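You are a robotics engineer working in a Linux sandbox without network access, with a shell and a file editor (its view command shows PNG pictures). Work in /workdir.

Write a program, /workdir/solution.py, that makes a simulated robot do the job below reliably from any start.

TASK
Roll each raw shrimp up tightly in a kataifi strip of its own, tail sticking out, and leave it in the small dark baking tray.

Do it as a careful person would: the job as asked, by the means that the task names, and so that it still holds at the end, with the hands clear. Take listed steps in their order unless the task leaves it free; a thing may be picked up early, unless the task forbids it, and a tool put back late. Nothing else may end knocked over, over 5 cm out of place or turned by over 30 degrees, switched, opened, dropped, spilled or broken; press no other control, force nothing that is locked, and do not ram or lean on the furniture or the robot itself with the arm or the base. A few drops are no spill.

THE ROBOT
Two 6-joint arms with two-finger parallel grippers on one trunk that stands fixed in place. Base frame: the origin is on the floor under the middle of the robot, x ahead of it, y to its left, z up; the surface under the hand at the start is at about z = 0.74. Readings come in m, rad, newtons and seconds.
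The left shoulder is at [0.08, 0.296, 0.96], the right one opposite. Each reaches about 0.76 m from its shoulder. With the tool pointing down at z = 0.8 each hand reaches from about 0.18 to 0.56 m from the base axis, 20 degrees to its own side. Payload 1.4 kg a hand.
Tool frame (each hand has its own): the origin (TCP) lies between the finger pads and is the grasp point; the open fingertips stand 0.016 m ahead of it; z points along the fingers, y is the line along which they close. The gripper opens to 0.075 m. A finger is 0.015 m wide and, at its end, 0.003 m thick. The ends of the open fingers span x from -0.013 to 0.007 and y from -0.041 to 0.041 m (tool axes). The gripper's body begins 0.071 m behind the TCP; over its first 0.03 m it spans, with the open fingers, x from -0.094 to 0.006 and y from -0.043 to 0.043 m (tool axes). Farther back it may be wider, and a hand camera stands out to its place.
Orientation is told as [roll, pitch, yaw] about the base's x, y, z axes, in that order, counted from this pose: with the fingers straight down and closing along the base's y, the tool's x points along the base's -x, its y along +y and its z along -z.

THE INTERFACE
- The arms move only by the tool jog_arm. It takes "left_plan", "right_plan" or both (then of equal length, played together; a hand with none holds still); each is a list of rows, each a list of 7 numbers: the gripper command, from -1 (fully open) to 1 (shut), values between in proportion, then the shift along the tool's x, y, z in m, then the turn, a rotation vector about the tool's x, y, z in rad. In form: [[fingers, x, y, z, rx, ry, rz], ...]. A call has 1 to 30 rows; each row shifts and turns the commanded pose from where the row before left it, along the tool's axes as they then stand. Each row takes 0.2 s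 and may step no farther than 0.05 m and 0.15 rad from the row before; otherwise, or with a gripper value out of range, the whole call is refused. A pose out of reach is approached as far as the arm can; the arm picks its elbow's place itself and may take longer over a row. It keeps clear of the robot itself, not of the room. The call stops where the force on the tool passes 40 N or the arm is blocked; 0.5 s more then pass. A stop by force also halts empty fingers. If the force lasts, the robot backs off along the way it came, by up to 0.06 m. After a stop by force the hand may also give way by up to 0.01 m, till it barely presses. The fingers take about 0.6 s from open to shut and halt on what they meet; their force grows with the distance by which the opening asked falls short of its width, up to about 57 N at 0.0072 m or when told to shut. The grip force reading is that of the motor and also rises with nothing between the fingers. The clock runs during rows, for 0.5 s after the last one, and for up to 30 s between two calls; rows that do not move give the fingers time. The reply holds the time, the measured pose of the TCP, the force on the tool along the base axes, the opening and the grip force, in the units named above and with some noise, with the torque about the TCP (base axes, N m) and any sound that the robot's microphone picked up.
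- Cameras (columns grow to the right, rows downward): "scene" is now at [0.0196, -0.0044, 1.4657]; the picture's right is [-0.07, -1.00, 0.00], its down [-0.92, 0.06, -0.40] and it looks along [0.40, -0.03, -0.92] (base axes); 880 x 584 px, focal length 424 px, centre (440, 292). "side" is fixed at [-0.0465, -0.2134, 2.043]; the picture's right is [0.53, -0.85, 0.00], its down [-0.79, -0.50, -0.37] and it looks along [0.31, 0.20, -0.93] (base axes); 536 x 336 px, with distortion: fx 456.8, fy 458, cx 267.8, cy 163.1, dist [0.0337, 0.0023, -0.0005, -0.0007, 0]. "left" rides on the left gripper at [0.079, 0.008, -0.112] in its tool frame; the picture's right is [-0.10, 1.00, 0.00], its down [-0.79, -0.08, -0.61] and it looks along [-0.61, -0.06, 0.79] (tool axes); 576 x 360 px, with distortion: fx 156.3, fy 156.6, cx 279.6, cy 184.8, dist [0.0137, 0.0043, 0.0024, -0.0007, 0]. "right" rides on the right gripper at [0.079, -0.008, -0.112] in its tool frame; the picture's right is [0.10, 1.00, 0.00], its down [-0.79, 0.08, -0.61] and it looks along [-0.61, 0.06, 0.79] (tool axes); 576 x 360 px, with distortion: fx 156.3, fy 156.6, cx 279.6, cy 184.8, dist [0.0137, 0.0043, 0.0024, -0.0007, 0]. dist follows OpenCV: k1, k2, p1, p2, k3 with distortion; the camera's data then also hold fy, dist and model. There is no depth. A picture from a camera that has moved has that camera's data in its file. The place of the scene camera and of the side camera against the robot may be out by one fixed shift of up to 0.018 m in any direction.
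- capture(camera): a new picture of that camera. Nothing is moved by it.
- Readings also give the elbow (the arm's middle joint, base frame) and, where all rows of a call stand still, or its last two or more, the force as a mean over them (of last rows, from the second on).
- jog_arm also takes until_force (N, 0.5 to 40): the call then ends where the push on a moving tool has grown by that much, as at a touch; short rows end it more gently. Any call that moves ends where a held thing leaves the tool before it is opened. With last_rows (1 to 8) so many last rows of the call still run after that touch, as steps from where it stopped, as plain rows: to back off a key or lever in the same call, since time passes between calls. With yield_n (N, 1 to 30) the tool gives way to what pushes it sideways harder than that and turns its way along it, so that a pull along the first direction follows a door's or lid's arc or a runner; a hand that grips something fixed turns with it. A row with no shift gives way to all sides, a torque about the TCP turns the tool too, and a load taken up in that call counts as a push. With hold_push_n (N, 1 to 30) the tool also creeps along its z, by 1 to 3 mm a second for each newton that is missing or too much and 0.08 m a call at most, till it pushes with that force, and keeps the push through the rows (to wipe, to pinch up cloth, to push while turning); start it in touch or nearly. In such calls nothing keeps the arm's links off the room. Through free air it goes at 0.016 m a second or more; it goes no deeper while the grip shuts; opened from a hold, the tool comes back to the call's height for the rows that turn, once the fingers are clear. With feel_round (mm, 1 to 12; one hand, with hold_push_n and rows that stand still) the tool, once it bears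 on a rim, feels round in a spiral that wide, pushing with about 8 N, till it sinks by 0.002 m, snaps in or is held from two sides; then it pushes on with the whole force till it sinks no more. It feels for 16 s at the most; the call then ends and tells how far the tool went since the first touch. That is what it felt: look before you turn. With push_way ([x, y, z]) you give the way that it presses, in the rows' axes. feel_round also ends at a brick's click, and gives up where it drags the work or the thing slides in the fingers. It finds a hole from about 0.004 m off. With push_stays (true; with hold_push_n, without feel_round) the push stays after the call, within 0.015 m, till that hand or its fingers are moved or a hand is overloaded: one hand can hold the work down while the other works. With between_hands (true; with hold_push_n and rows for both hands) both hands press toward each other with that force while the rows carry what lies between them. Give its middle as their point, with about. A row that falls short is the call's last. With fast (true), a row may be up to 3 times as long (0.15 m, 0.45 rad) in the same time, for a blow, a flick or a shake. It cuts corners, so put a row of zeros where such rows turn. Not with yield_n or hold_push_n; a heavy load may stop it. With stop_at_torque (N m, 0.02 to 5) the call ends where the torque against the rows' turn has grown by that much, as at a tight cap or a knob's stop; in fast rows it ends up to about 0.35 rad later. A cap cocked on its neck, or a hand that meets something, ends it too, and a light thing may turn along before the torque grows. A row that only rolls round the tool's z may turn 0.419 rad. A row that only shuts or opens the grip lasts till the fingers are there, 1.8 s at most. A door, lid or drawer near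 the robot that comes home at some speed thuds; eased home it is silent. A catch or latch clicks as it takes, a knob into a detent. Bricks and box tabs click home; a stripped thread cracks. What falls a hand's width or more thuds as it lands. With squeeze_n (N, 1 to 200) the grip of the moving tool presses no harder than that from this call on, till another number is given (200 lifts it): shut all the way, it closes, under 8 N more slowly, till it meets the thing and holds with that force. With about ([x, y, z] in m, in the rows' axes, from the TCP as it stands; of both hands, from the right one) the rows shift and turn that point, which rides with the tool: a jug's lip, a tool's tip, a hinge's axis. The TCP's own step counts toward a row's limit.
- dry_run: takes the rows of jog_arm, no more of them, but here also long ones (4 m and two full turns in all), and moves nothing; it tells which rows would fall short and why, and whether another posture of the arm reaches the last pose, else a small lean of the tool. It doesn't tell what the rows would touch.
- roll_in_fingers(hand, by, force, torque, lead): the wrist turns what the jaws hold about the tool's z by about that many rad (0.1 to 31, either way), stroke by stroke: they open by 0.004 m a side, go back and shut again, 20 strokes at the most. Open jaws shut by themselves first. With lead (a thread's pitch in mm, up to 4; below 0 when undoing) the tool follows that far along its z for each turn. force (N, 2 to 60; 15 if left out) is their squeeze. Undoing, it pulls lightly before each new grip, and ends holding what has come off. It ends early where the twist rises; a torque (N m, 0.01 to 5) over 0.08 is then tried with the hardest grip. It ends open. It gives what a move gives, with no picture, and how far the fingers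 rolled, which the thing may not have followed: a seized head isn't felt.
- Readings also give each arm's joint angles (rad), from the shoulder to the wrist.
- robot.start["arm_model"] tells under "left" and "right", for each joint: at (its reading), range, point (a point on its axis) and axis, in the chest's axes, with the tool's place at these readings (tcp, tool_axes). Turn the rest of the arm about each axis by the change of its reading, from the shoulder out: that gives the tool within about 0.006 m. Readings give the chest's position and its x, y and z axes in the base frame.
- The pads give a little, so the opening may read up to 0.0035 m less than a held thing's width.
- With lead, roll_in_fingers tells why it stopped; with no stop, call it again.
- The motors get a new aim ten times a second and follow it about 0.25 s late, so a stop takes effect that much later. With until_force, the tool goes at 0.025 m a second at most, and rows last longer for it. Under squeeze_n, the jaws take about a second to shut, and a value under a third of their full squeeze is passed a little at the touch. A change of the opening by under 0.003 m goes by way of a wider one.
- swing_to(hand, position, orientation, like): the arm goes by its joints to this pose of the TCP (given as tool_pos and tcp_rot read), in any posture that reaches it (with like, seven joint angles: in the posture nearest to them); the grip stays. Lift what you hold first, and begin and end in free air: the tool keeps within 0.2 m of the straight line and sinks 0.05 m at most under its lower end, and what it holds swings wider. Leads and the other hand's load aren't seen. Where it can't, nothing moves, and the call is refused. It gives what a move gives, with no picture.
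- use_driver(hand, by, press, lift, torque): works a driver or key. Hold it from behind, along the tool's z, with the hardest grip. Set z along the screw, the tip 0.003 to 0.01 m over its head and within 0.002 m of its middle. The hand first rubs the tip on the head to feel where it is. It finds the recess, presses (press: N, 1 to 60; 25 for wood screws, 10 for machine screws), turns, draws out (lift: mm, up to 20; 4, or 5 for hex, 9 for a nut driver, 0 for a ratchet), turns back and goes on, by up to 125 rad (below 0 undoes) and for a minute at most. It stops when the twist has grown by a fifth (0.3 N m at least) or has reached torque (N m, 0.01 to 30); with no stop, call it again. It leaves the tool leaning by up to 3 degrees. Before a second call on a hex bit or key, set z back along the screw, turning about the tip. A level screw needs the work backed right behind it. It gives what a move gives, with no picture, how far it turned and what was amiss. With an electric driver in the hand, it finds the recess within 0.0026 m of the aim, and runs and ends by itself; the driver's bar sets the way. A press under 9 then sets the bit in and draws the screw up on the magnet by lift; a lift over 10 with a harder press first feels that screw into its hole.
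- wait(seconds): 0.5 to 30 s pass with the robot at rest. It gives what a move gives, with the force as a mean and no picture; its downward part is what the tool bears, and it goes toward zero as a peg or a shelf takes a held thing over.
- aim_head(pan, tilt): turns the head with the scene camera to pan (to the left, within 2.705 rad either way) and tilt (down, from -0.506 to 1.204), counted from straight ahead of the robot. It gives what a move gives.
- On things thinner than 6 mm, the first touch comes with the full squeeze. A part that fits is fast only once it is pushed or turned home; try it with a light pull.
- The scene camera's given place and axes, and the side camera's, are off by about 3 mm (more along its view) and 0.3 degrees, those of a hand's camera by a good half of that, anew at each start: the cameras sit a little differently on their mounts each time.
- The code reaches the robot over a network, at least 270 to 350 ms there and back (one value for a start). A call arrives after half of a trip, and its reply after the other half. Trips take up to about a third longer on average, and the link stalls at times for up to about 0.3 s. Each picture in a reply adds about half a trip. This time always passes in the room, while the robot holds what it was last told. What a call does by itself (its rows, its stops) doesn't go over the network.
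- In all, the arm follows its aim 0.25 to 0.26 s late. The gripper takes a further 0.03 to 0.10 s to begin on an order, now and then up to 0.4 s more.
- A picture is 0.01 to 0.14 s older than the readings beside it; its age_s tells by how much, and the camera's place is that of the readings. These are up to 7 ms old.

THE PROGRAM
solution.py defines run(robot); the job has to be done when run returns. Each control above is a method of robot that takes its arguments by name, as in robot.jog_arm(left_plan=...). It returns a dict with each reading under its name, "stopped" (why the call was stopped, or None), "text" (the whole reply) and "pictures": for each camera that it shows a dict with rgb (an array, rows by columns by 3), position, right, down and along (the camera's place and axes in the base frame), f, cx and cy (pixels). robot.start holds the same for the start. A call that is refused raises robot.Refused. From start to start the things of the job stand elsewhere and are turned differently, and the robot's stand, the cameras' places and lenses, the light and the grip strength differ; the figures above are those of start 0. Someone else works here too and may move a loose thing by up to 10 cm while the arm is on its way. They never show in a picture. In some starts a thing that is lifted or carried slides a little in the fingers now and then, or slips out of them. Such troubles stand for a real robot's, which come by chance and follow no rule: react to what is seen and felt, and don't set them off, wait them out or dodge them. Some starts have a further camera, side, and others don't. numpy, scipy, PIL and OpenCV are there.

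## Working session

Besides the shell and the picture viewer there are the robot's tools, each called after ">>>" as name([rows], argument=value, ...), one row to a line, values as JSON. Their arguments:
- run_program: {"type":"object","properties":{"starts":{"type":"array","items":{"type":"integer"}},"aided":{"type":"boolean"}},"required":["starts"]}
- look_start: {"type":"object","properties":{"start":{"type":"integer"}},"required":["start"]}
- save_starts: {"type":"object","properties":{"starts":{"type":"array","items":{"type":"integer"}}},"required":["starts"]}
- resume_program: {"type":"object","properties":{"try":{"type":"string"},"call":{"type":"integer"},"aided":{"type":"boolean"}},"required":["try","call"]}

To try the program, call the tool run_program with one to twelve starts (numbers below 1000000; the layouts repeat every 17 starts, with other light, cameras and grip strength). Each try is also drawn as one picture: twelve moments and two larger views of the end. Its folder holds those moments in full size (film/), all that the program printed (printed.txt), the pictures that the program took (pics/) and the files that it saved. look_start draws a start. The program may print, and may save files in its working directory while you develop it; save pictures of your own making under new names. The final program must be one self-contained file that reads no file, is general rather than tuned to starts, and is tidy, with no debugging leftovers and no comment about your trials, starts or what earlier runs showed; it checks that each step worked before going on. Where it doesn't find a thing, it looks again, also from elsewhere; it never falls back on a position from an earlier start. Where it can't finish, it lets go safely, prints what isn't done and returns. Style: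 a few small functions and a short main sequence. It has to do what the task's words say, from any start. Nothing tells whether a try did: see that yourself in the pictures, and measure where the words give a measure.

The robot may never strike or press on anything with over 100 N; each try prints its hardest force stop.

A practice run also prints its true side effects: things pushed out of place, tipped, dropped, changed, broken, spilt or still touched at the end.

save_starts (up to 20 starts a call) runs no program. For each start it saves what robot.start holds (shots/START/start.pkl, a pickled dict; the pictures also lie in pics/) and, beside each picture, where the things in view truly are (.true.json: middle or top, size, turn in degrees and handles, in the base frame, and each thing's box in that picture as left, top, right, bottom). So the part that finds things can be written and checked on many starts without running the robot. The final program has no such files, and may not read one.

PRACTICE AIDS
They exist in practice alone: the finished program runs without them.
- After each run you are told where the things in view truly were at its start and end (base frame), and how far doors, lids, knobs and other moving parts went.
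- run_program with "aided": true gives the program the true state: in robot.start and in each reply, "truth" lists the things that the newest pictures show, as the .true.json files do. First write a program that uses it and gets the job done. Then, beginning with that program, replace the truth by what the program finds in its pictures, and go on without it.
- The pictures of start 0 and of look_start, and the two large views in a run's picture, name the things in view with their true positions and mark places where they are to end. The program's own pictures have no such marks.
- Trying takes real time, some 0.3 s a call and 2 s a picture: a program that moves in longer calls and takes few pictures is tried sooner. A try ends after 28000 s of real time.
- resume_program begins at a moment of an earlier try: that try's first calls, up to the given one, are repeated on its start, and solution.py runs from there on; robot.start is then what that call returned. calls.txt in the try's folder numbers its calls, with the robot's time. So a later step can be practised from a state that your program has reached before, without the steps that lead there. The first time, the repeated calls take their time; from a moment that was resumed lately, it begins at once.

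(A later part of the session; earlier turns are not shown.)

View /workdir/v/all0.png

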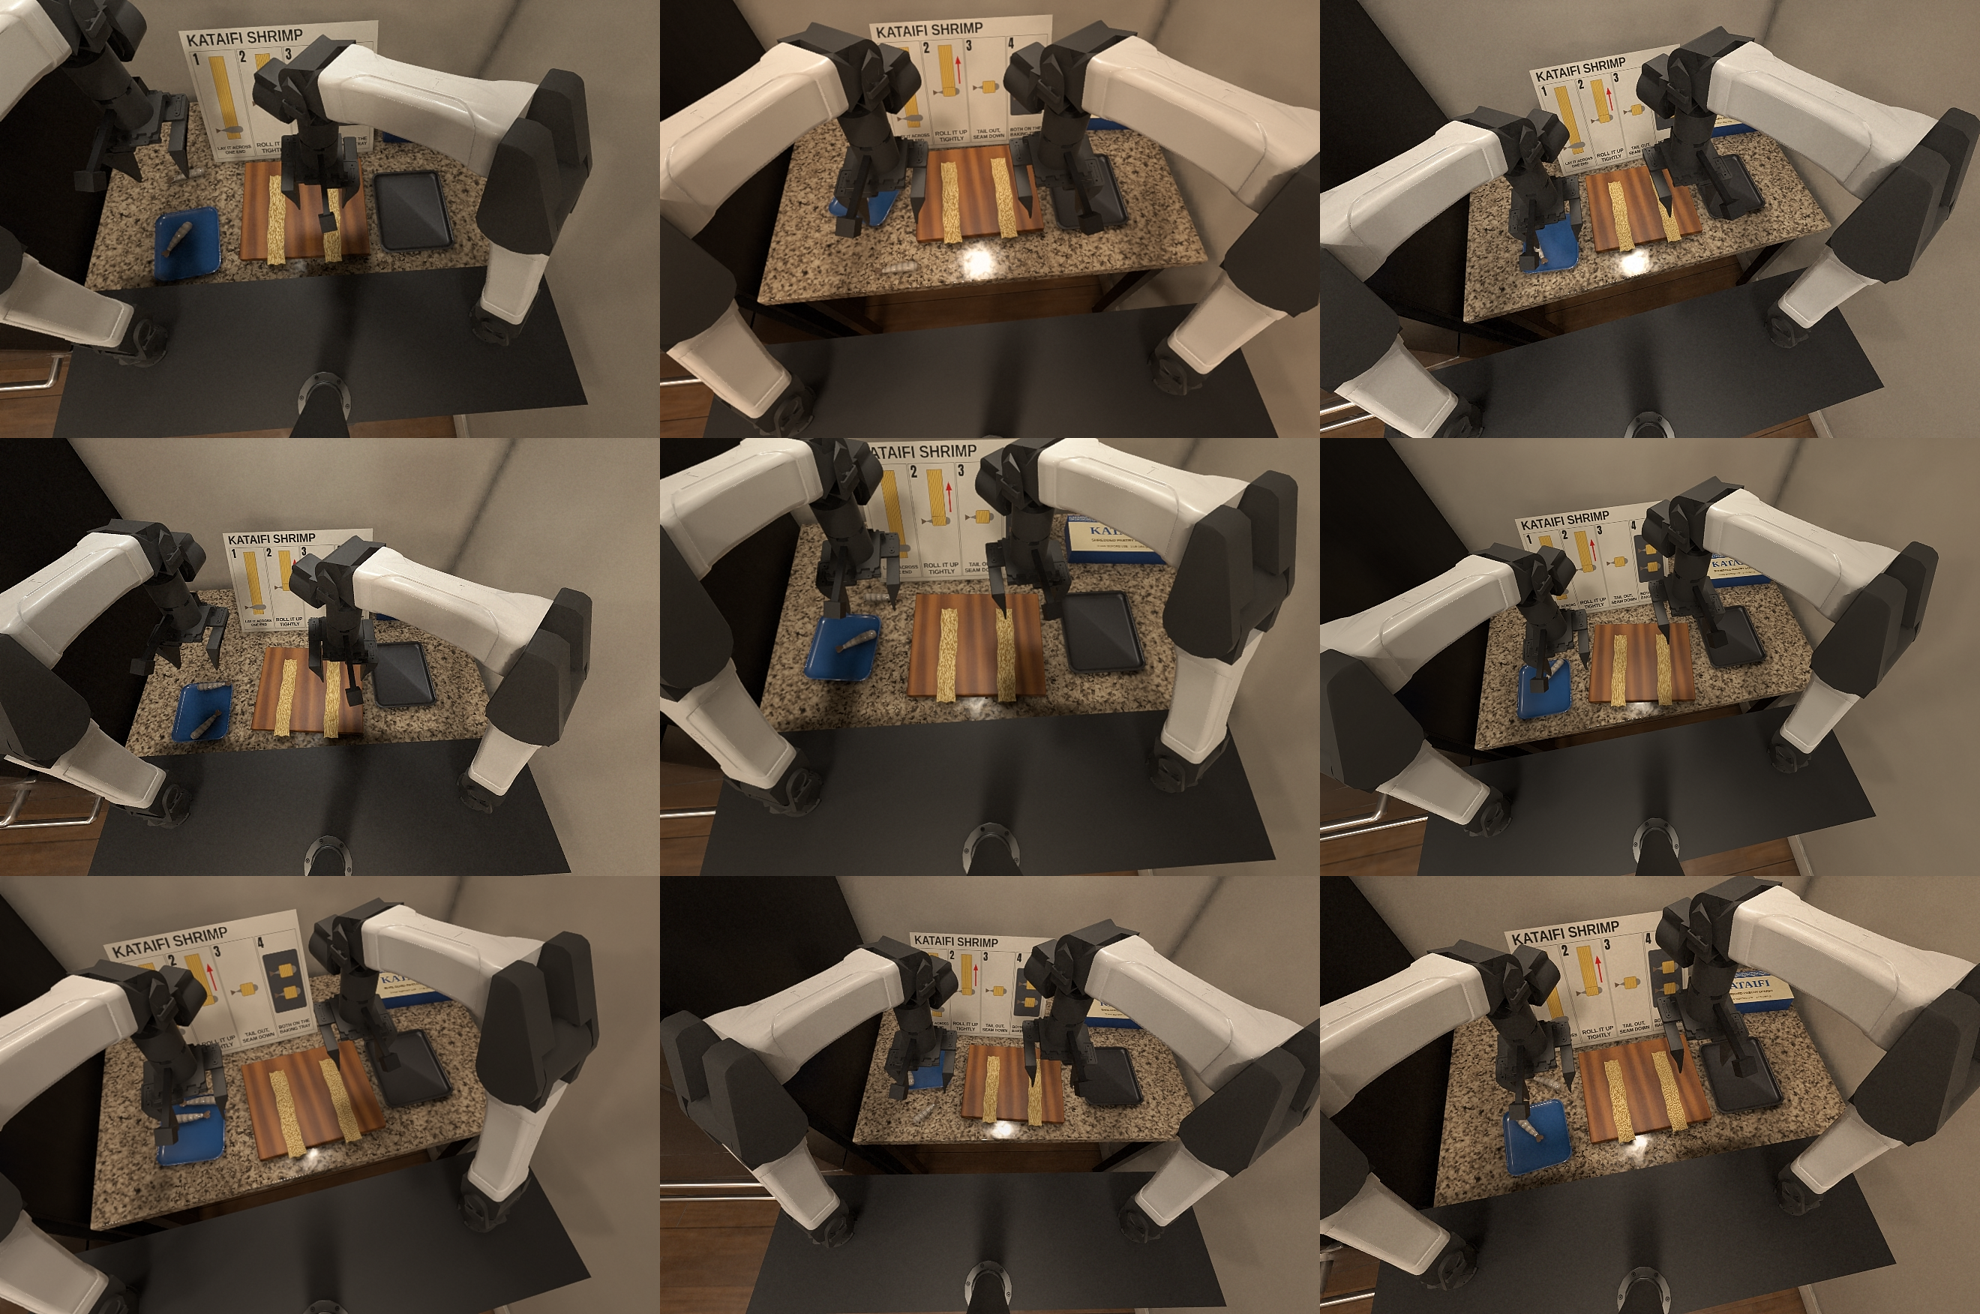

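View /workdir/v/all1.png

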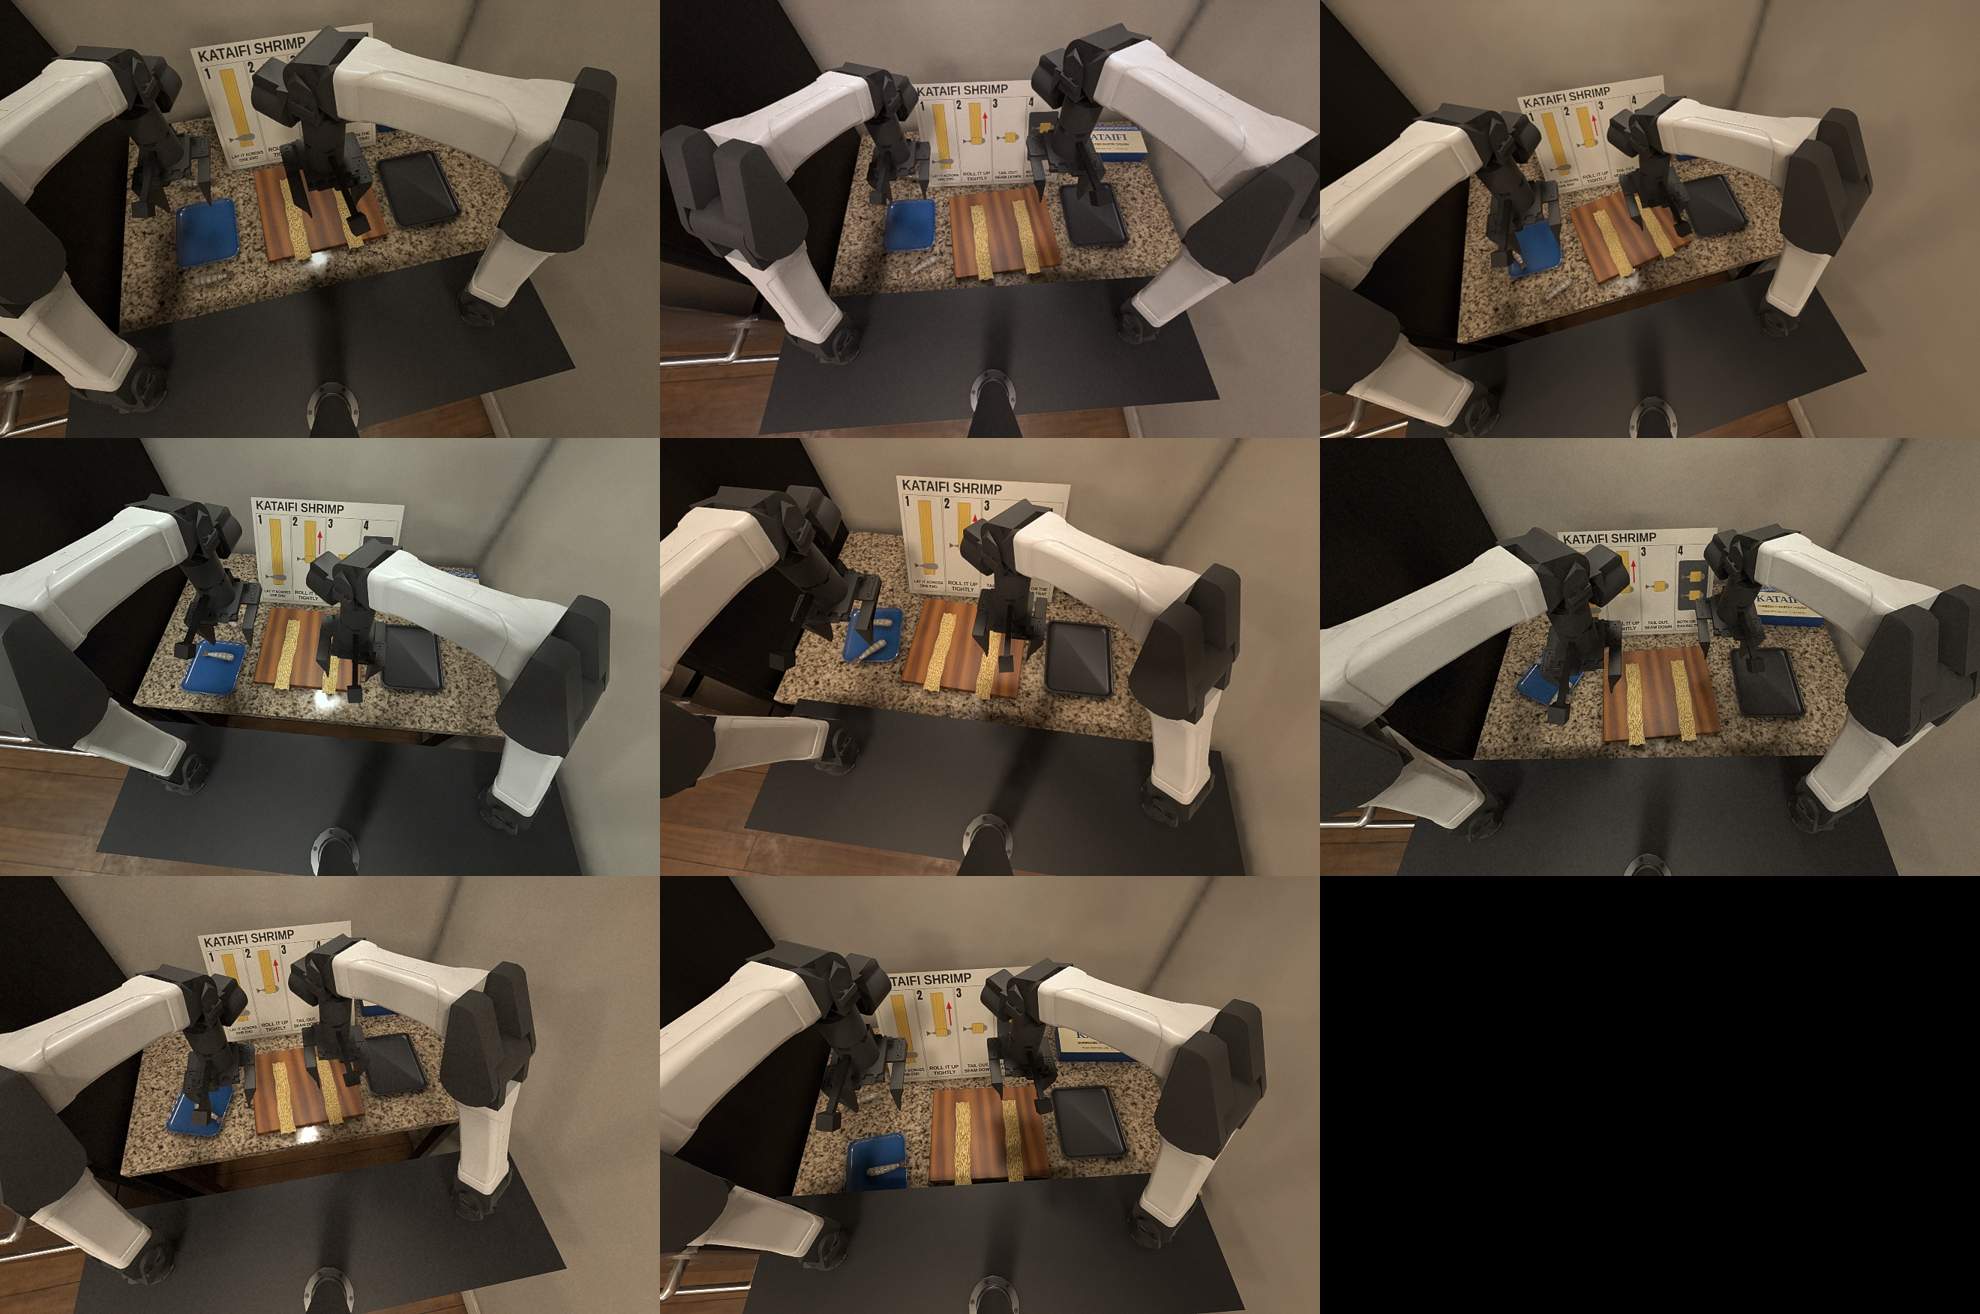

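```bash
mkdir -p /workdir/dev && cd /workdir/dev && cat > lib0.py <<'EOF'
import numpy as np, cv2, pickle
from scipy.spatial.transform import Rotation as Rot
np.set_printoptions(precision=4, suppress=True, linewidth=200)
R0 = np.diag([-1.0, 1.0, -1.0])
def rot(rpy): return Rot.from_euler('xyz', rpy).as_matrix() @ R0
def rpy_of(R): return Rot.from_matrix(R @ R0).as_euler('xyz')
def rv(v): return Rot.from_rotvec(v).as_matrix()
def lg(R): return Rot.from_matrix(R).as_rotvec()
def unit(v): v=np.asarray(v,float); return v/np.linalg.norm(v)

class Kin:
    def __init__(s, m, chest):
        s.at=np.array(m['at']); s.rng=np.array(m['range']); s.pt=np.array(m['point'])+chest; s.ax=np.array(m['axis'])
        s.tcp=np.array(m['tcp'])+chest; u,_,vt=np.linalg.svd(np.array(m['tool_axes']).T); s.R=u@vt
        s.idx=[i for i in range(len(s.at)) if np.linalg.norm(s.ax[i])>0.5]
    def fk(s,q,full=False):
        R=np.eye(3); t=np.zeros(3); pts=[]; axs=[]
        for i in s.idx:
            a=unit(R@s.ax[i]); p=R@s.pt[i]+t; pts.append(p); axs.append(a)
            Q=rv(a*(q[i]-s.at[i])); R=Q@R; t=Q@(t-p)+p
        if full: return R@s.tcp+t, R@s.R, np.array(pts), np.array(axs)
        return R@s.tcp+t, R@s.R
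    def ik(s,p,R,q0,it=60):
        q=np.array(q0,float)
        for _ in range(it):
            pp,RR,pts,axs=s.fk(q,True)
            e=np.r_[p-pp,0.2*lg(R@RR.T)]
            if np.linalg.norm(e)<1e-5: break
            J=np.vstack([np.cross(axs,pp-pts).T,0.2*axs.T])
            d=np.linalg.solve(J.T@J+1e-5*np.eye(6),J.T@e)
            d*=min(1,0.3/np.abs(d).max())
            q[s.idx]+=d; q=np.clip(q,s.rng[:,0],s.rng[:,1])
        return q,np.linalg.norm(e)

class Bot:
    def __init__(s, robot):
        s.r=robot; s.last=robot.start; s.truth=robot.start.get('truth'); s.log=[]
        s.cmd={h:s.pose(h) for h in ('left','right')}
        s.g={'left':-1.0,'right':-1.0}
    def pose(s,h): return np.array(s.last[h+'_tool_pos']), rot(s.last[h+'_tcp_rot'])
    def take(s,rep):
        s.last={**s.last,**rep}
        if rep.get('truth') is not None: s.truth=rep['truth']
        return rep
    def rows(s,h,wps,step=0.03,ang=0.14):
        p,R=s.cmd[h]; out=[]
        for (p1,R1,g) in wps:
            p1=np.array(p1,float); w=lg(R1@R.T)
            n=max(1,int(np.ceil(np.linalg.norm(p1-p)/step)),int(np.ceil(np.linalg.norm(w)/ang)))
            d=(p1-p)/n
            for k in range(n):
                Rn=rv(w/n)@R
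                out.append(([float(g),*map(float,R.T@d),*map(float,lg(R.T@Rn))],p+d,Rn)); p=p+d; R=Rn
        return out
    def path(s,h,wps,step=0.03,ang=0.14,**kw):
        rows=s.rows(h,wps,step,ang)
        while rows:
            part,rows=rows[:30],rows[30:]
            rep=s.take(s.r.jog_arm(**{h+'_plan':[r[0] for r in part]},**kw))
            s.cmd[h]=part[-1][1:]; s.g[h]=part[-1][0][0]
            if rep['stopped']:
                print('STOP',rep['stopped']); s.cmd[h]=s.pose(h); break
        return rep
    def go(s,h,p,R=None,g=None,**kw):
        return s.path(h,[(p,s.cmd[h][1] if R is None else R,s.g[h] if g is None else g)],**kw)
    def show(s,h,tag=''):
        p,R=s.pose(h); c,C=s.cmd[h]
        print(f"{tag} t={s.last['time_s']:.1f} {h} p={p} e={(p-c)*1000} eR={np.degrees(lg(R@C.T)).round(1)} F={s.last[h+'_wrist_force']} w={s.last[h+'_width']} gf={s.last[h+'_grip_force']}")
    def cap(s,c): return s.take(s.r.capture(camera=c))['pictures'][c]
    def things(s,name):
        t=s.truth['things'] if isinstance(s.truth,dict) else s.truth
        return [x for x in t if name in x['name']]
EOF
cat > e1.py <<'EOF'
def run(robot):
    b=Bot(robot)
    print(robot.start.keys()); print(robot.start['truth'])
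    rep=b.go('left',[0.30,0.42,1.02],rot([0,0,0])); b.show('left'); print(rep['text']); print(rep.keys(), rep.get('pictures',{}).keys())
    for i in range(3):
        b.go('left',b.cmd['left'][0]); b.show('left','still')
    b.go('right',[0.30,-0.42,1.02],rot([0,0,0])); b.show('right')
    rep=b.take(robot.aim_head(pan=0.0,tilt=1.05)); print(rep['text'], rep.get('pictures',{}).keys())
    b.cap('scene'); print(b.last['text'])
    sh=b.things('shrimp'); print(sh)
    for z in (0.90,0.85,0.82):
        b.go('left',[0.40,0.283,z]); b.show('left')
    b.cap('left')
    for i in range(5):
        b.go('left',b.cmd['left'][0]+[0.002,0,0]); b.show('left','dx')
    for i in range(5):
        b.go('left',b.cmd['left'][0]+[0,0,0.002]); b.show('left','dz')
    b.go('left',[0.52,0.231,0.84]); b.show('left')
    b.cap('left')
    b.go('left',[0.36,0.10,0.88]); b.show('left')
    b.go('right',[0.36,-0.10,0.86],rot([0.9,0,0])@rv([0,0,-np.pi/2])); b.show('right')
    b.cap('right'); b.cap('scene'); b.cap('left')
EOF
cat lib0.py e1.py > ../solution.py
```

```text
(no output)
```

>>> run_program(starts=[4], aided=true)

```text
start 4: the program ran to its end; ended at 37 s after 28 calls; force stops 0; side effects: none; picture: runs/002_start4/film.png
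truly, at the start (base frame, m): small dark baking tray top [0.39, -0.285, 0.744], turned -90.0 degrees; buttered kataifi strip middle [0.345, 0.072, 0.763], its own corners [[0.231, 0.097, 0.761], [0.229, 0.057, 0.761], [0.459, 0.049, 0.763], [0.461, 0.085, 0.763]], 100% lying open; buttered kataifi strip middle [0.338, -0.058, 0.763], its own corners [[0.224, -0.033, 0.761], [0.224, -0.071, 0.761], [0.451, -0.082, 0.763], [0.455, -0.043, 0.763]], 100% lying open; straightened raw shrimp middle [0.513, 0.231, 0.75], turned 90.0 degrees; straightened raw shrimp middle [0.391, 0.283, 0.755], turned -66.0 degrees; pastry board middle [0.372, 0.005, 0.751], turned -93.0 degrees; blue shrimp dish middle [0.383, 0.312, 0.746], turned -96.0 degrees; small dark baking tray middle [0.39, -0.285, 0.747], turned -90.0 degrees; recipe leaflet middle [0.655, 0.033, 0.873], turned -91.0 degrees
truly, at the end (base frame, m): small dark baking tray top [0.39, -0.285, 0.744], turned -90.0 degrees; buttered kataifi strip middle [0.345, 0.072, 0.763], its own corners [[0.231, 0.097, 0.761], [0.229, 0.057, 0.761], [0.459, 0.049, 0.763], [0.461, 0.085, 0.763]], 100% lying open; buttered kataifi strip middle [0.338, -0.058, 0.763], its own corners [[0.224, -0.033, 0.761], [0.224, -0.071, 0.761], [0.451, -0.082, 0.763], [0.455, -0.043, 0.763]], 100% lying open; straightened raw shrimp middle [0.513, 0.231, 0.75], turned 90.0 degrees; straightened raw shrimp middle [0.391, 0.283, 0.755], turned -66.0 degrees; pastry board middle [0.372, 0.005, 0.751], turned -93.0 degrees; small dark baking tray middle [0.39, -0.285, 0.747], turned -90.0 degrees; blue shrimp dish middle [0.383, 0.312, 0.746], turned -96.0 degrees; recipe leaflet middle [0.655, 0.033, 0.873], turned -91.0 degrees; sealed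 dough carton middle [0.65, -0.378, 0.765], turned -94.0 degrees
0.394, 0.141, 0.0, 1.51, 1.482, 1.576, -0.389]
right_elbow: [0.1131, -0.3221, 1.2208]
chest position: [0.0, -0.0, 0.9597]
chest axes: [[1.0, 0.0, 0.0], [0.0, 1.0, 0.0], [0.0, 0.0, 1.0]]
head pan, tilt: [-0.002, 1.051] dict_keys([])
taken
[{'name': 'straightened raw shrimp', 'centre': [0.513, 0.231, 0.75], 'size': [0.095, 0.023, 0.02], 'yaw': 90.0, 'tilt': 0, 'foot_top_z': [0.74, 0.76]}, {'name': 'straightened raw shrimp', 'centre': [0.391, 0.283, 0.755], 'size': [0.095, 0.023, 0.02], 'yaw': -66.0, 'tilt': 0, 'foot_top_z': [0.745, 0.765]}, {'name': 'blue shrimp dish', 'centre': [0.383, 0.312, 0.746], 'size': [0.15, 0.17, 0.012], 'yaw': -96.0, 'tilt': 0, 'foot_top_z': [0.74, 0.752]}]
 t=13.2 left p=[0.3989 0.2837 0.9012] e=[-1.1  0.7  1.2] eR=[ 0.1  0.5 -1. ] F=[-4.5, 0.4, 0.3] w=0.0749 gf=0.0
 t=14.5 left p=[0.3983 0.2827 0.8528] e=[-1.7 -0.3  2.8] eR=[ 0.1  0.8 -0.6] F=[0.0, 0.5, 1.1] w=0.0749 gf=0.1
 t=15.8 left p=[0.3983 0.283  0.8224] e=[-1.7 -0.   2.4] eR=[ 0.1  0.5 -0.5] F=[-0.4, 0.6, 1.1] w=0.0749 gf=0.1
dx t=17.3 left p=[0.4018 0.2829 0.8211] e=[-0.2 -0.1  1.1] eR=[ 0.1 -0.1 -0.5] F=[-4.3, 0.6, 0.5] w=0.0749 gf=0.1
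dx t=18.4 left p=[0.405  0.2835 0.8214] e=[1.  0.5 1.4] eR=[-0.  -0.3 -0.4] F=[-3.7, -0.4, 1.2] w=0.0749 gf=0.1
dx t=19.4 left p=[0.4065 0.2831 0.8207] e=[0.5 0.1 0.7] eR=[-0.  -0.4 -0.4] F=[-3.3, 0.2, 0.1] w=0.0749 gf=0.0
dx t=20.5 left p=[0.4089 0.2832 0.8212] e=[0.9 0.2 1.2] eR=[-0.  -0.5 -0.4] F=[-3.7, 0.1, 0.4] w=0.0749 gf=0.0
dx t=21.6 left p=[0.4113 0.2835 0.8217] e=[1.3 0.5 1.7] eR=[-0.  -0.5 -0.3] F=[-4.4, -0.1, -0.7] w=0.0749 gf=0.0
dz t=22.6 left p=[0.4109 0.2833 0.8224] e=[0.9 0.3 0.4] eR=[-0.  -0.3 -0.4] F=[-3.6, -0.3, 0.3] w=0.0749 gf=0.0
dz t=23.7 left p=[0.4117 0.2829 0.8241] e=[ 1.7 -0.1  0.1] eR=[-0.  -0.4 -0.4] F=[-3.1, 0.2, -1.6] w=0.0749 gf=0.1
dz t=24.7 left p=[0.4105 0.2835 0.8244] e=[ 0.5  0.5 -1.6] eR=[-0.  -0.1 -0.3] F=[-1.3, 0.5, -1.4] w=0.0749 gf=0.0
dz t=25.8 left p=[0.4105 0.2837 0.8259] e=[ 0.5  0.7 -2.1] eR=[-0.   0.  -0.3] F=[2.0, 0.1, -2.1] w=0.0749 gf=0.0
dz t=26.9 left p=[0.4102 0.283  0.8276] e=[ 0.2 -0.  -2.4] eR=[ 0.   0.1 -0.4] F=[0.5, 0.5, -2.0] w=0.0749 gf=0.1
 t=28.8 left p=[0.5309 0.2309 0.8407] e=[10.9 -0.1  0.7] eR=[-0.3 -2.4 -0.7] F=[-4.8, 1.6, 0.2] w=0.0749 gf=0.1
 t=31.8 left p=[0.3595 0.1039 0.8787] e=[-0.5  3.9 -1.3] eR=[ 0.3  0.5 -1.1] F=[2.5, -2.8, -0.1] w=0.0749 gf=0.0
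 t=35.3 right p=[ 0.3556 -0.1052  0.8572] e=[-4.4 -5.2 -2.8] eR=[-1.5  1.7 -1.2] F=[-3.6, -0.7, -0.2] w=0.0749 gf=0.1
```

```bash
cd /workdir && ls -R runs/002_start4 | head -60; head -c 3500 runs/002_start4/printed.txt | tail -c 2300; cat runs/002_start4/calls.txt | head -8 | cut -c1-300
```

```text
runs/002_start4:
calls.txt
film
film.png
pics
printed.txt
solution.py

runs/002_start4/film:
00_0s.png
01_6s.png
02_6s.png
03_11s.png
04_16s.png
05_22s.png
06_22s.png
07_27s.png
08_35s.png
09_36s.png
10_36s.png
11_37s.png

runs/002_start4/pics:
000_left.json
000_left.png
000_right.json
000_right.png
000_scene.json
000_scene.png
000_side.json
000_side.png
008_scene.json
008_scene.png
012_left.json
012_left.png
027_left.json
027_left.png
031_right.json
031_right.png
032_scene.json
032_scene.png
033_left.json
033_left.png
 'centre': [0.513, 0.231, 0.75], 'size': [0.095, 0.023, 0.02], 'yaw': 90.0, 'tilt': 0, 'foot_top_z': [0.74, 0.76]}, {'name': 'straightened raw shrimp', 'centre': [0.391, 0.283, 0.755], 'size': [0.095, 0.023, 0.02], 'yaw': -66.0, 'tilt': 0, 'foot_top_z': [0.745, 0.765]}, {'name': 'pastry board', 'centre': [0.372, 0.005, 0.751], 'size': [0.3, 0.26, 0.022], 'yaw': -93.0, 'tilt': 0, 'foot_top_z': [0.74, 0.762]}, {'name': 'blue shrimp dish', 'centre': [0.383, 0.312, 0.746], 'size': [0.15, 0.17, 0.012], 'yaw': -96.0, 'tilt': 0, 'foot_top_z': [0.74, 0.752]}, {'name': 'small dark baking tray', 'centre': [0.39, -0.285, 0.747], 'size': [0.17, 0.21, 0.014], 'yaw': -90.0, 'tilt': 0, 'foot_top_z': [0.74, 0.754]}, {'name': 'recipe leaflet', 'centre': [0.655, 0.033, 0.873], 'size': [0.42, 0.193, 0.265], 'yaw': -91.0, 'tilt': 0, 'foot_top_z': [0.74, 1.005]}]
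 t=2.5 left p=[0.3003 0.42   1.0185] e=[ 0.3  0.  -1.5] eR=[ 0.4 -0.5  1. ] F=[-2.5, -1.6, -2.1] w=0.0749 gf=0.1
time_s: 2.5
left_tool_pos: [0.3003, 0.42, 1.0185]
left_tcp_rot: [0.007, -0.009, 0.017]
left_wrist_force: [-2.5, -1.6, -2.1]
left_wrist_torque: [0.0, -0.03, 0.02]
left_width: 0.0749
left_grip_force: 0.1
left_joint angles: [-0.401, 0.141, 0.0, 1.52, 1.47, 1.573, -0.384]
left_elbow: [0.112, 0.3219, 1.221]
right_tool_pos: [0.3258, -0.0793, 0.9547]
right_tcp_rot: [0.003, -0.009, 0.01]
right_wrist_force: [0.6, 0.7, -0.7]
right_wrist_torque: [-0.01, 0.0, 0.02]
right_width: 0.0749
right_grip_force: 0.1
right_joint angles: [0.621, 0.415, 0.0, 1.421, 1.297, 1.574, 0.613]
right_elbow: [0.1632, -0.2259, 1.202]
left joints allow a turn about the tool's z of: [1.571, -2.618]
chest position: [0.0, -0.0, 0.9597]
chest axes: [[1.0, 0.0, 0.0], [0.0, 1.0, 0.0], [0.0, 0.0, 1.0]]
head pan, tilt: [-0.061, 1.134]
dict_keys(['stopped', 'text', 'time_s', 'left_tool_pos', 'left_tcp_rot', 'left_wrist_force', 'left_wrist_torque', 'left_width', 'left_grip_force', 'left_joint angles', 'left_elbow', 'right_tool_pos', 'right_tcp_rot', 'right_wrist_force', 'right_wrist_torque', 'right_width', 'right_grip_force', 'right_joint angles', 'right_elbow', "left joints allow a turn about the tool's z of", 'chest position', 'chest axes', 'head pan, tilt', 'truth', 'pictures']) dict_keys([])
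still t=3.6 left p=[0.2989 0.4207 1.0188] e=[-1.1  0.7 -1.2] e1 2.5 s jog_arm
2 3.6 s jog_arm
3 4.7 s jog_arm
4 5.7 s jog_arm
5 9.0 s jog_arm
6 10.4 s aim_head
7 10.8 s capture
8 13.2 s jog_arm
```

```bash
cd /workdir && cat > dev/mont.py <<'EOF'
import sys
from PIL import Image, ImageDraw
def mont(files,out,cols=2,scale=1.0,crop=None,label=True):
    ims=[]
    for f in files:
        im=Image.open(f).convert('RGB') if isinstance(f,str) else f
        if crop: im=im.crop(crop)
        im=im.resize((int(im.width*scale),int(im.height*scale)),Image.BICUBIC)
        if label and isinstance(f,str): ImageDraw.Draw(im).text((3,3),f.split('/')[-1],fill=(0,255,0))
        ims.append(im)
    w=max(i.width for i in ims);h=max(i.height for i in ims)
    W=Image.new('RGB',(w*cols,h*((len(ims)+cols-1)//cols)))
    for j,im in enumerate(ims): W.paste(im,((j%cols)*w,(j//cols)*h))
    W.save(out)
if __name__=='__main__':
    out,cols,scale,crop=sys.argv[1:5]
    mont(sys.argv[5:],out,int(cols),float(scale),None if crop=='-' else tuple(map(int,crop.split(','))))
EOF
P=runs/002_start4/pics; python3 dev/mont.py v/a.png 2 1.5 - $P/012_left.png $P/027_left.png $P/031_right.png $P/033_left.png; python3 dev/mont.py v/b.png 1 2.2 100,100,720,420 $P/008_scene.png $P/032_scene.png; grep -n "still t" runs/002_start4/printed.txt
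```

```text
26:still t=3.6 left p=[0.2989 0.4207 1.0188] e=[-1.1  0.7 -1.2] eR=[ 0.2 -0.2  0.2] F=[-3.3, -1.1, -1.7] w=0.0749 gf=0.0
27:still t=4.7 left p=[0.2989 0.4207 1.0188] e=[-1.1  0.7 -1.2] eR=[ 0.2 -0.2  0.2] F=[-2.6, -1.0, -2.4] w=0.0749 gf=0.0
28:still t=5.7 left p=[0.299  0.4207 1.0188] e=[-1.   0.7 -1.2] eR=[ 0.2 -0.2  0.2] F=[-3.0, -1.0, -1.2] w=0.0749 gf=0.1
```

View /workdir/v/a.png

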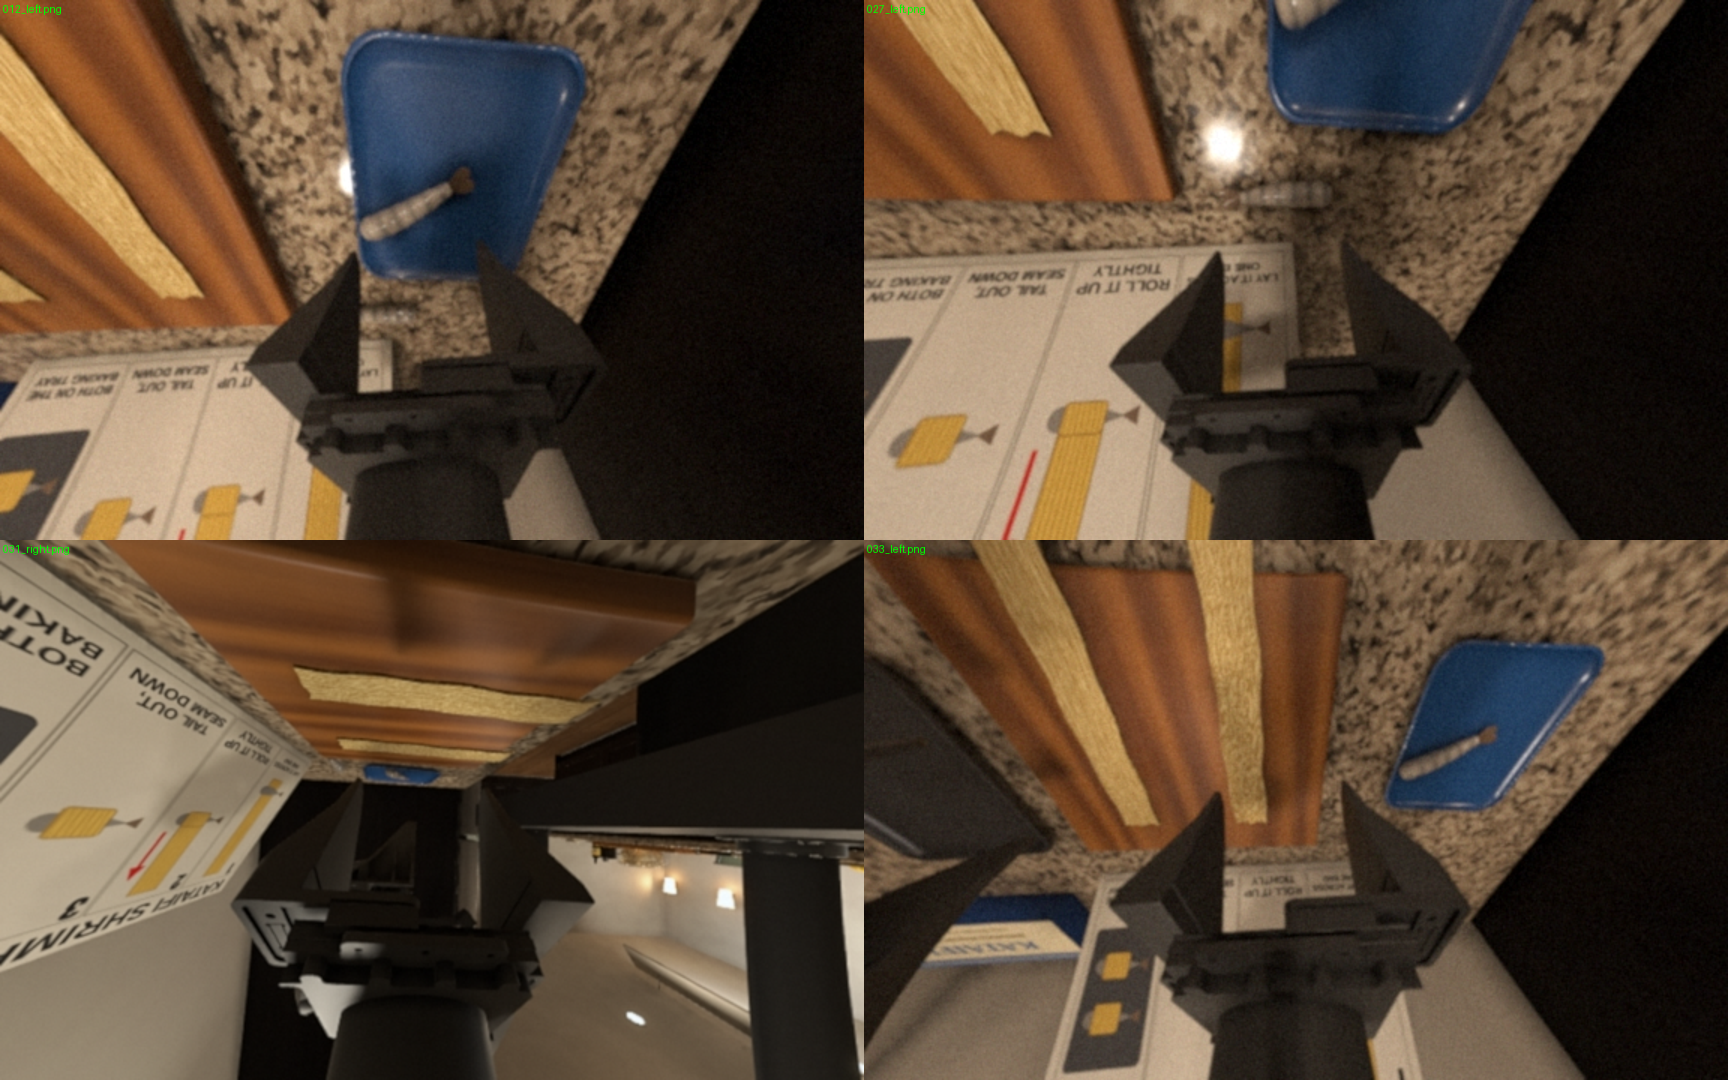

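View /workdir/v/b.png

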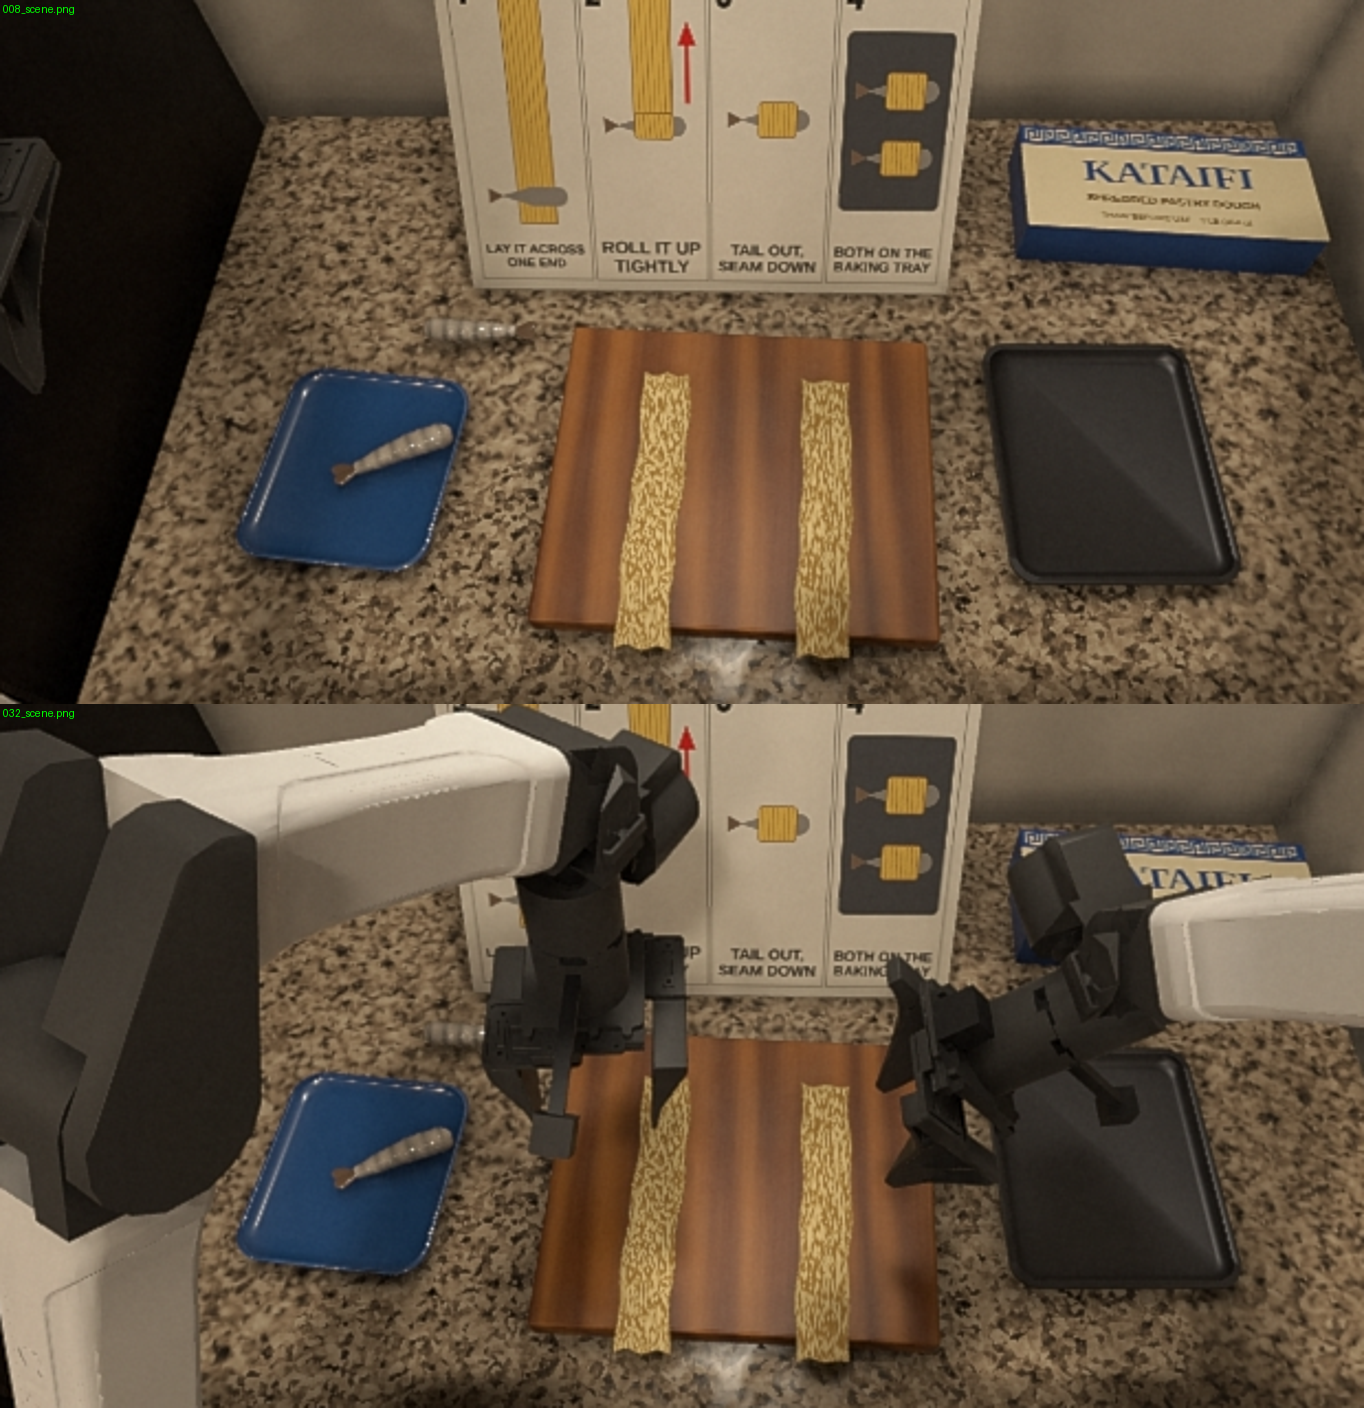

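```bash
cd /workdir/dev && cat > e2.py <<'EOF'
def Rz(a): return rv([0,0,a])
def run(robot):
    b=Bot(robot); L='left'
    b.go('right',[0.30,-0.42,1.02],rot([0,0,0]))
    b.go('left',[0.30,0.42,1.02],rot([0,0,0]))
    b.take(robot.aim_head(pan=0.0,tilt=1.05)); b.cap('scene')
    sh=[s for s in b.things('shrimp') if 'raw' in s['name']]
    s=min(sh,key=lambda s:s['centre'][0]); st=max(b.things('strip'),key=lambda s:s['centre'][1])
    c=np.array(s['centre']); yaw=np.radians(s['yaw']); d=np.array([np.cos(yaw),np.sin(yaw),0])
    gp=c+0.015*d
    R=rot([0,0,yaw])
    b.go(L,gp+[0,0,0.08],R,g=-0.3); b.show(L); b.cap(L)
    b.go(L,gp+[0,0,0.03],step=0.015); b.show(L); b.cap(L)
    b.go(L,gp+[0,0,-0.01],step=0.005,until_force=4); b.show(L,'touch'); print(b.last['text'][-600:]); b.cap(L)
    b.go(L,b.pose(L)[0]+[0,0,0.002]); b.show(L)
    b.go(L,b.cmd[L][0],g=1,squeeze_n=5); b.show(L,'grip'); b.cap(L)
    b.go(L,b.cmd[L][0]+[0,0,0.08],step=0.015); b.show(L,'lift'); b.cap(L); print(b.things('raw'))
    k=np.array(st['own_corners']); near=k[:2].mean(0); far=k[2:].mean(0); u=unit((far-near)*[1,1,0])
    a=np.arctan2(u[1],u[0]); R=rot([0,0,a-np.pi/2])
    tp=near+0.035*u; tp[2]=0.78
    b.go(L,tp+[0,0,0.05],R); b.show(L); b.cap(L); b.cap('scene'); print(b.things('raw'))
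    b.go(L,tp+[0,0,-0.015],step=0.005,until_force=4); b.show(L,'touch'); b.cap(L); b.cap('scene'); print(b.things('raw'))
    b.go(L,b.cmd[L][0],g=-0.2); b.show(L,'open'); b.cap(L); print(b.things('raw'),b.things('strip'))
    b.go(L,b.cmd[L][0]+[0,0,0.03],step=0.01); b.cap(L); print(b.things('raw'),b.things('strip'))
    b.go(L,[0.30,0.30,0.9]); b.cap('scene'); print(b.things('raw'),b.things('strip'))
EOF
cat lib0.py e2.py > ../solution.py
```

```text
(no output)
```

>>> run_program(starts=[4], aided=true)

```text
start 4: the program ran to its end; ended at 39 s after 27 calls; force stops 0; side effects: none; picture: runs/003_start4/film.png
truly, at the start (base frame, m): small dark baking tray top [0.39, -0.285, 0.744], turned -90.0 degrees; buttered kataifi strip middle [0.345, 0.072, 0.763], its own corners [[0.231, 0.097, 0.761], [0.229, 0.057, 0.761], [0.459, 0.049, 0.763], [0.461, 0.085, 0.763]], 100% lying open; buttered kataifi strip middle [0.338, -0.058, 0.763], its own corners [[0.224, -0.033, 0.761], [0.224, -0.071, 0.761], [0.451, -0.082, 0.763], [0.455, -0.043, 0.763]], 100% lying open; straightened raw shrimp middle [0.513, 0.231, 0.75], turned 90.0 degrees; straightened raw shrimp middle [0.391, 0.283, 0.755], turned -66.0 degrees; pastry board middle [0.372, 0.005, 0.751], turned -93.0 degrees; blue shrimp dish middle [0.383, 0.312, 0.746], turned -96.0 degrees; small dark baking tray middle [0.39, -0.285, 0.747], turned -90.0 degrees; recipe leaflet middle [0.655, 0.033, 0.873], turned -91.0 degrees
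truly, at the end (base frame, m): small dark baking tray top [0.39, -0.285, 0.744], turned -90.0 degrees; buttered kataifi strip middle [0.343, 0.072, 0.763], its own corners [[0.232, 0.096, 0.75], [0.231, 0.056, 0.75], [0.459, 0.049, 0.763], [0.461, 0.085, 0.763]], 100% lying open; buttered kataifi strip middle [0.338, -0.058, 0.763], its own corners [[0.224, -0.033, 0.761], [0.224, -0.071, 0.761], [0.451, -0.082, 0.763], [0.455, -0.043, 0.763]], 100% lying open; straightened raw shrimp middle [0.513, 0.231, 0.75], turned 90.0 degrees; straightened raw shrimp middle [0.272, 0.097, 0.775], turned -88.0 degrees; blue shrimp dish middle [0.383, 0.312, 0.746], turned -96.0 degrees; small dark baking tray middle [0.39, -0.285, 0.747], turned -90.0 degrees; pastry board middle [0.372, 0.005, 0.751], turned -93.0 degrees; sealed dough carton middle [0.65, -0.378, 0.765], turned -94.0 degrees
entre': [0.343, 0.072, 0.762], 'corners': [[0.461, 0.085, 0.763], [0.237, 0.097, 0.746], [0.236, 0.056, 0.745], [0.459, 0.049, 0.763]], 'top_z': 0.764, 'own_corners': [[0.237, 0.097, 0.746], [0.236, 0.056, 0.745], [0.459, 0.049, 0.763], [0.461, 0.085, 0.763]], 'lies_open': 1.0}, {'name': 'buttered kataifi strip', 'centre': [0.338, -0.058, 0.763], 'corners': [[0.455, -0.043, 0.763], [0.224, -0.033, 0.761], [0.224, -0.071, 0.761], [0.451, -0.082, 0.763]], 'top_z': 0.763, 'own_corners': [[0.224, -0.033, 0.761], [0.224, -0.071, 0.761], [0.451, -0.082, 0.763], [0.455, -0.043, 0.763]], 'lies_open': 1.0}]
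[{'name': 'straightened raw shrimp', 'centre': [0.513, 0.231, 0.75], 'size': [0.095, 0.023, 0.02], 'yaw': 90.0, 'tilt': 0, 'foot_top_z': [0.74, 0.76]}, {'name': 'straightened raw shrimp', 'centre': [0.272, 0.097, 0.775], 'size': [0.095, 0.023, 0.02], 'yaw': -88.0, 'tilt': 1, 'foot_top_z': [0.764, 0.785]}] [{'name': 'buttered kataifi strip', 'centre': [0.343, 0.072, 0.763], 'corners': [[0.461, 0.085, 0.763], [0.232, 0.096, 0.75], [0.231, 0.056, 0.75], [0.459, 0.049, 0.763]], 'top_z': 0.764, 'own_corners': [[0.232, 0.096, 0.75], [0.231, 0.056, 0.75], [0.459, 0.049, 0.763], [0.461, 0.085, 0.763]], 'lies_open': 1.0}, {'name': 'buttered kataifi strip', 'centre': [0.338, -0.058, 0.763], 'corners': [[0.455, -0.043, 0.763], [0.224, -0.033, 0.761], [0.224, -0.071, 0.761], [0.451, -0.082, 0.763]], 'top_z': 0.763, 'own_corners': [[0.224, -0.033, 0.761], [0.224, -0.071, 0.761], [0.451, -0.082, 0.763], [0.455, -0.043, 0.763]], 'lies_open': 1.0}]
[{'name': 'straightened raw shrimp', 'centre': [0.513, 0.231, 0.75], 'size': [0.095, 0.023, 0.02], 'yaw': 90.0, 'tilt': 0, 'foot_top_z': [0.74, 0.76]}, {'name': 'straightened raw shrimp', 'centre': [0.272, 0.097, 0.775], 'size': [0.095, 0.023, 0.02], 'yaw': -88.0, 'tilt': 1, 'foot_top_z': [0.764, 0.785]}] [{'name': 'buttered kataifi strip', 'centre': [0.343, 0.072, 0.763], 'corners': [[0.461, 0.085, 0.763], [0.232, 0.096, 0.75], [0.231, 0.056, 0.75], [0.459, 0.049, 0.763]], 'top_z': 0.764, 'own_corners': [[0.232, 0.096, 0.75], [0.231, 0.056, 0.75], [0.459, 0.049, 0.763], [0.461, 0.085, 0.763]], 'lies_open': 1.0}, {'name': 'buttered kataifi strip', 'centre': [0.338, -0.058, 0.763], 'corners': [[0.455, -0.043, 0.763], [0.224, -0.033, 0.761], [0.224, -0.071, 0.761], [0.451, -0.082, 0.763]], 'top_z': 0.763, 'own_corners': [[0.224, -0.033, 0.761],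 [0.224, -0.071, 0.761], [0.451, -0.082, 0.763], [0.455, -0.043, 0.763]], 'lies_open': 1.0}]
```

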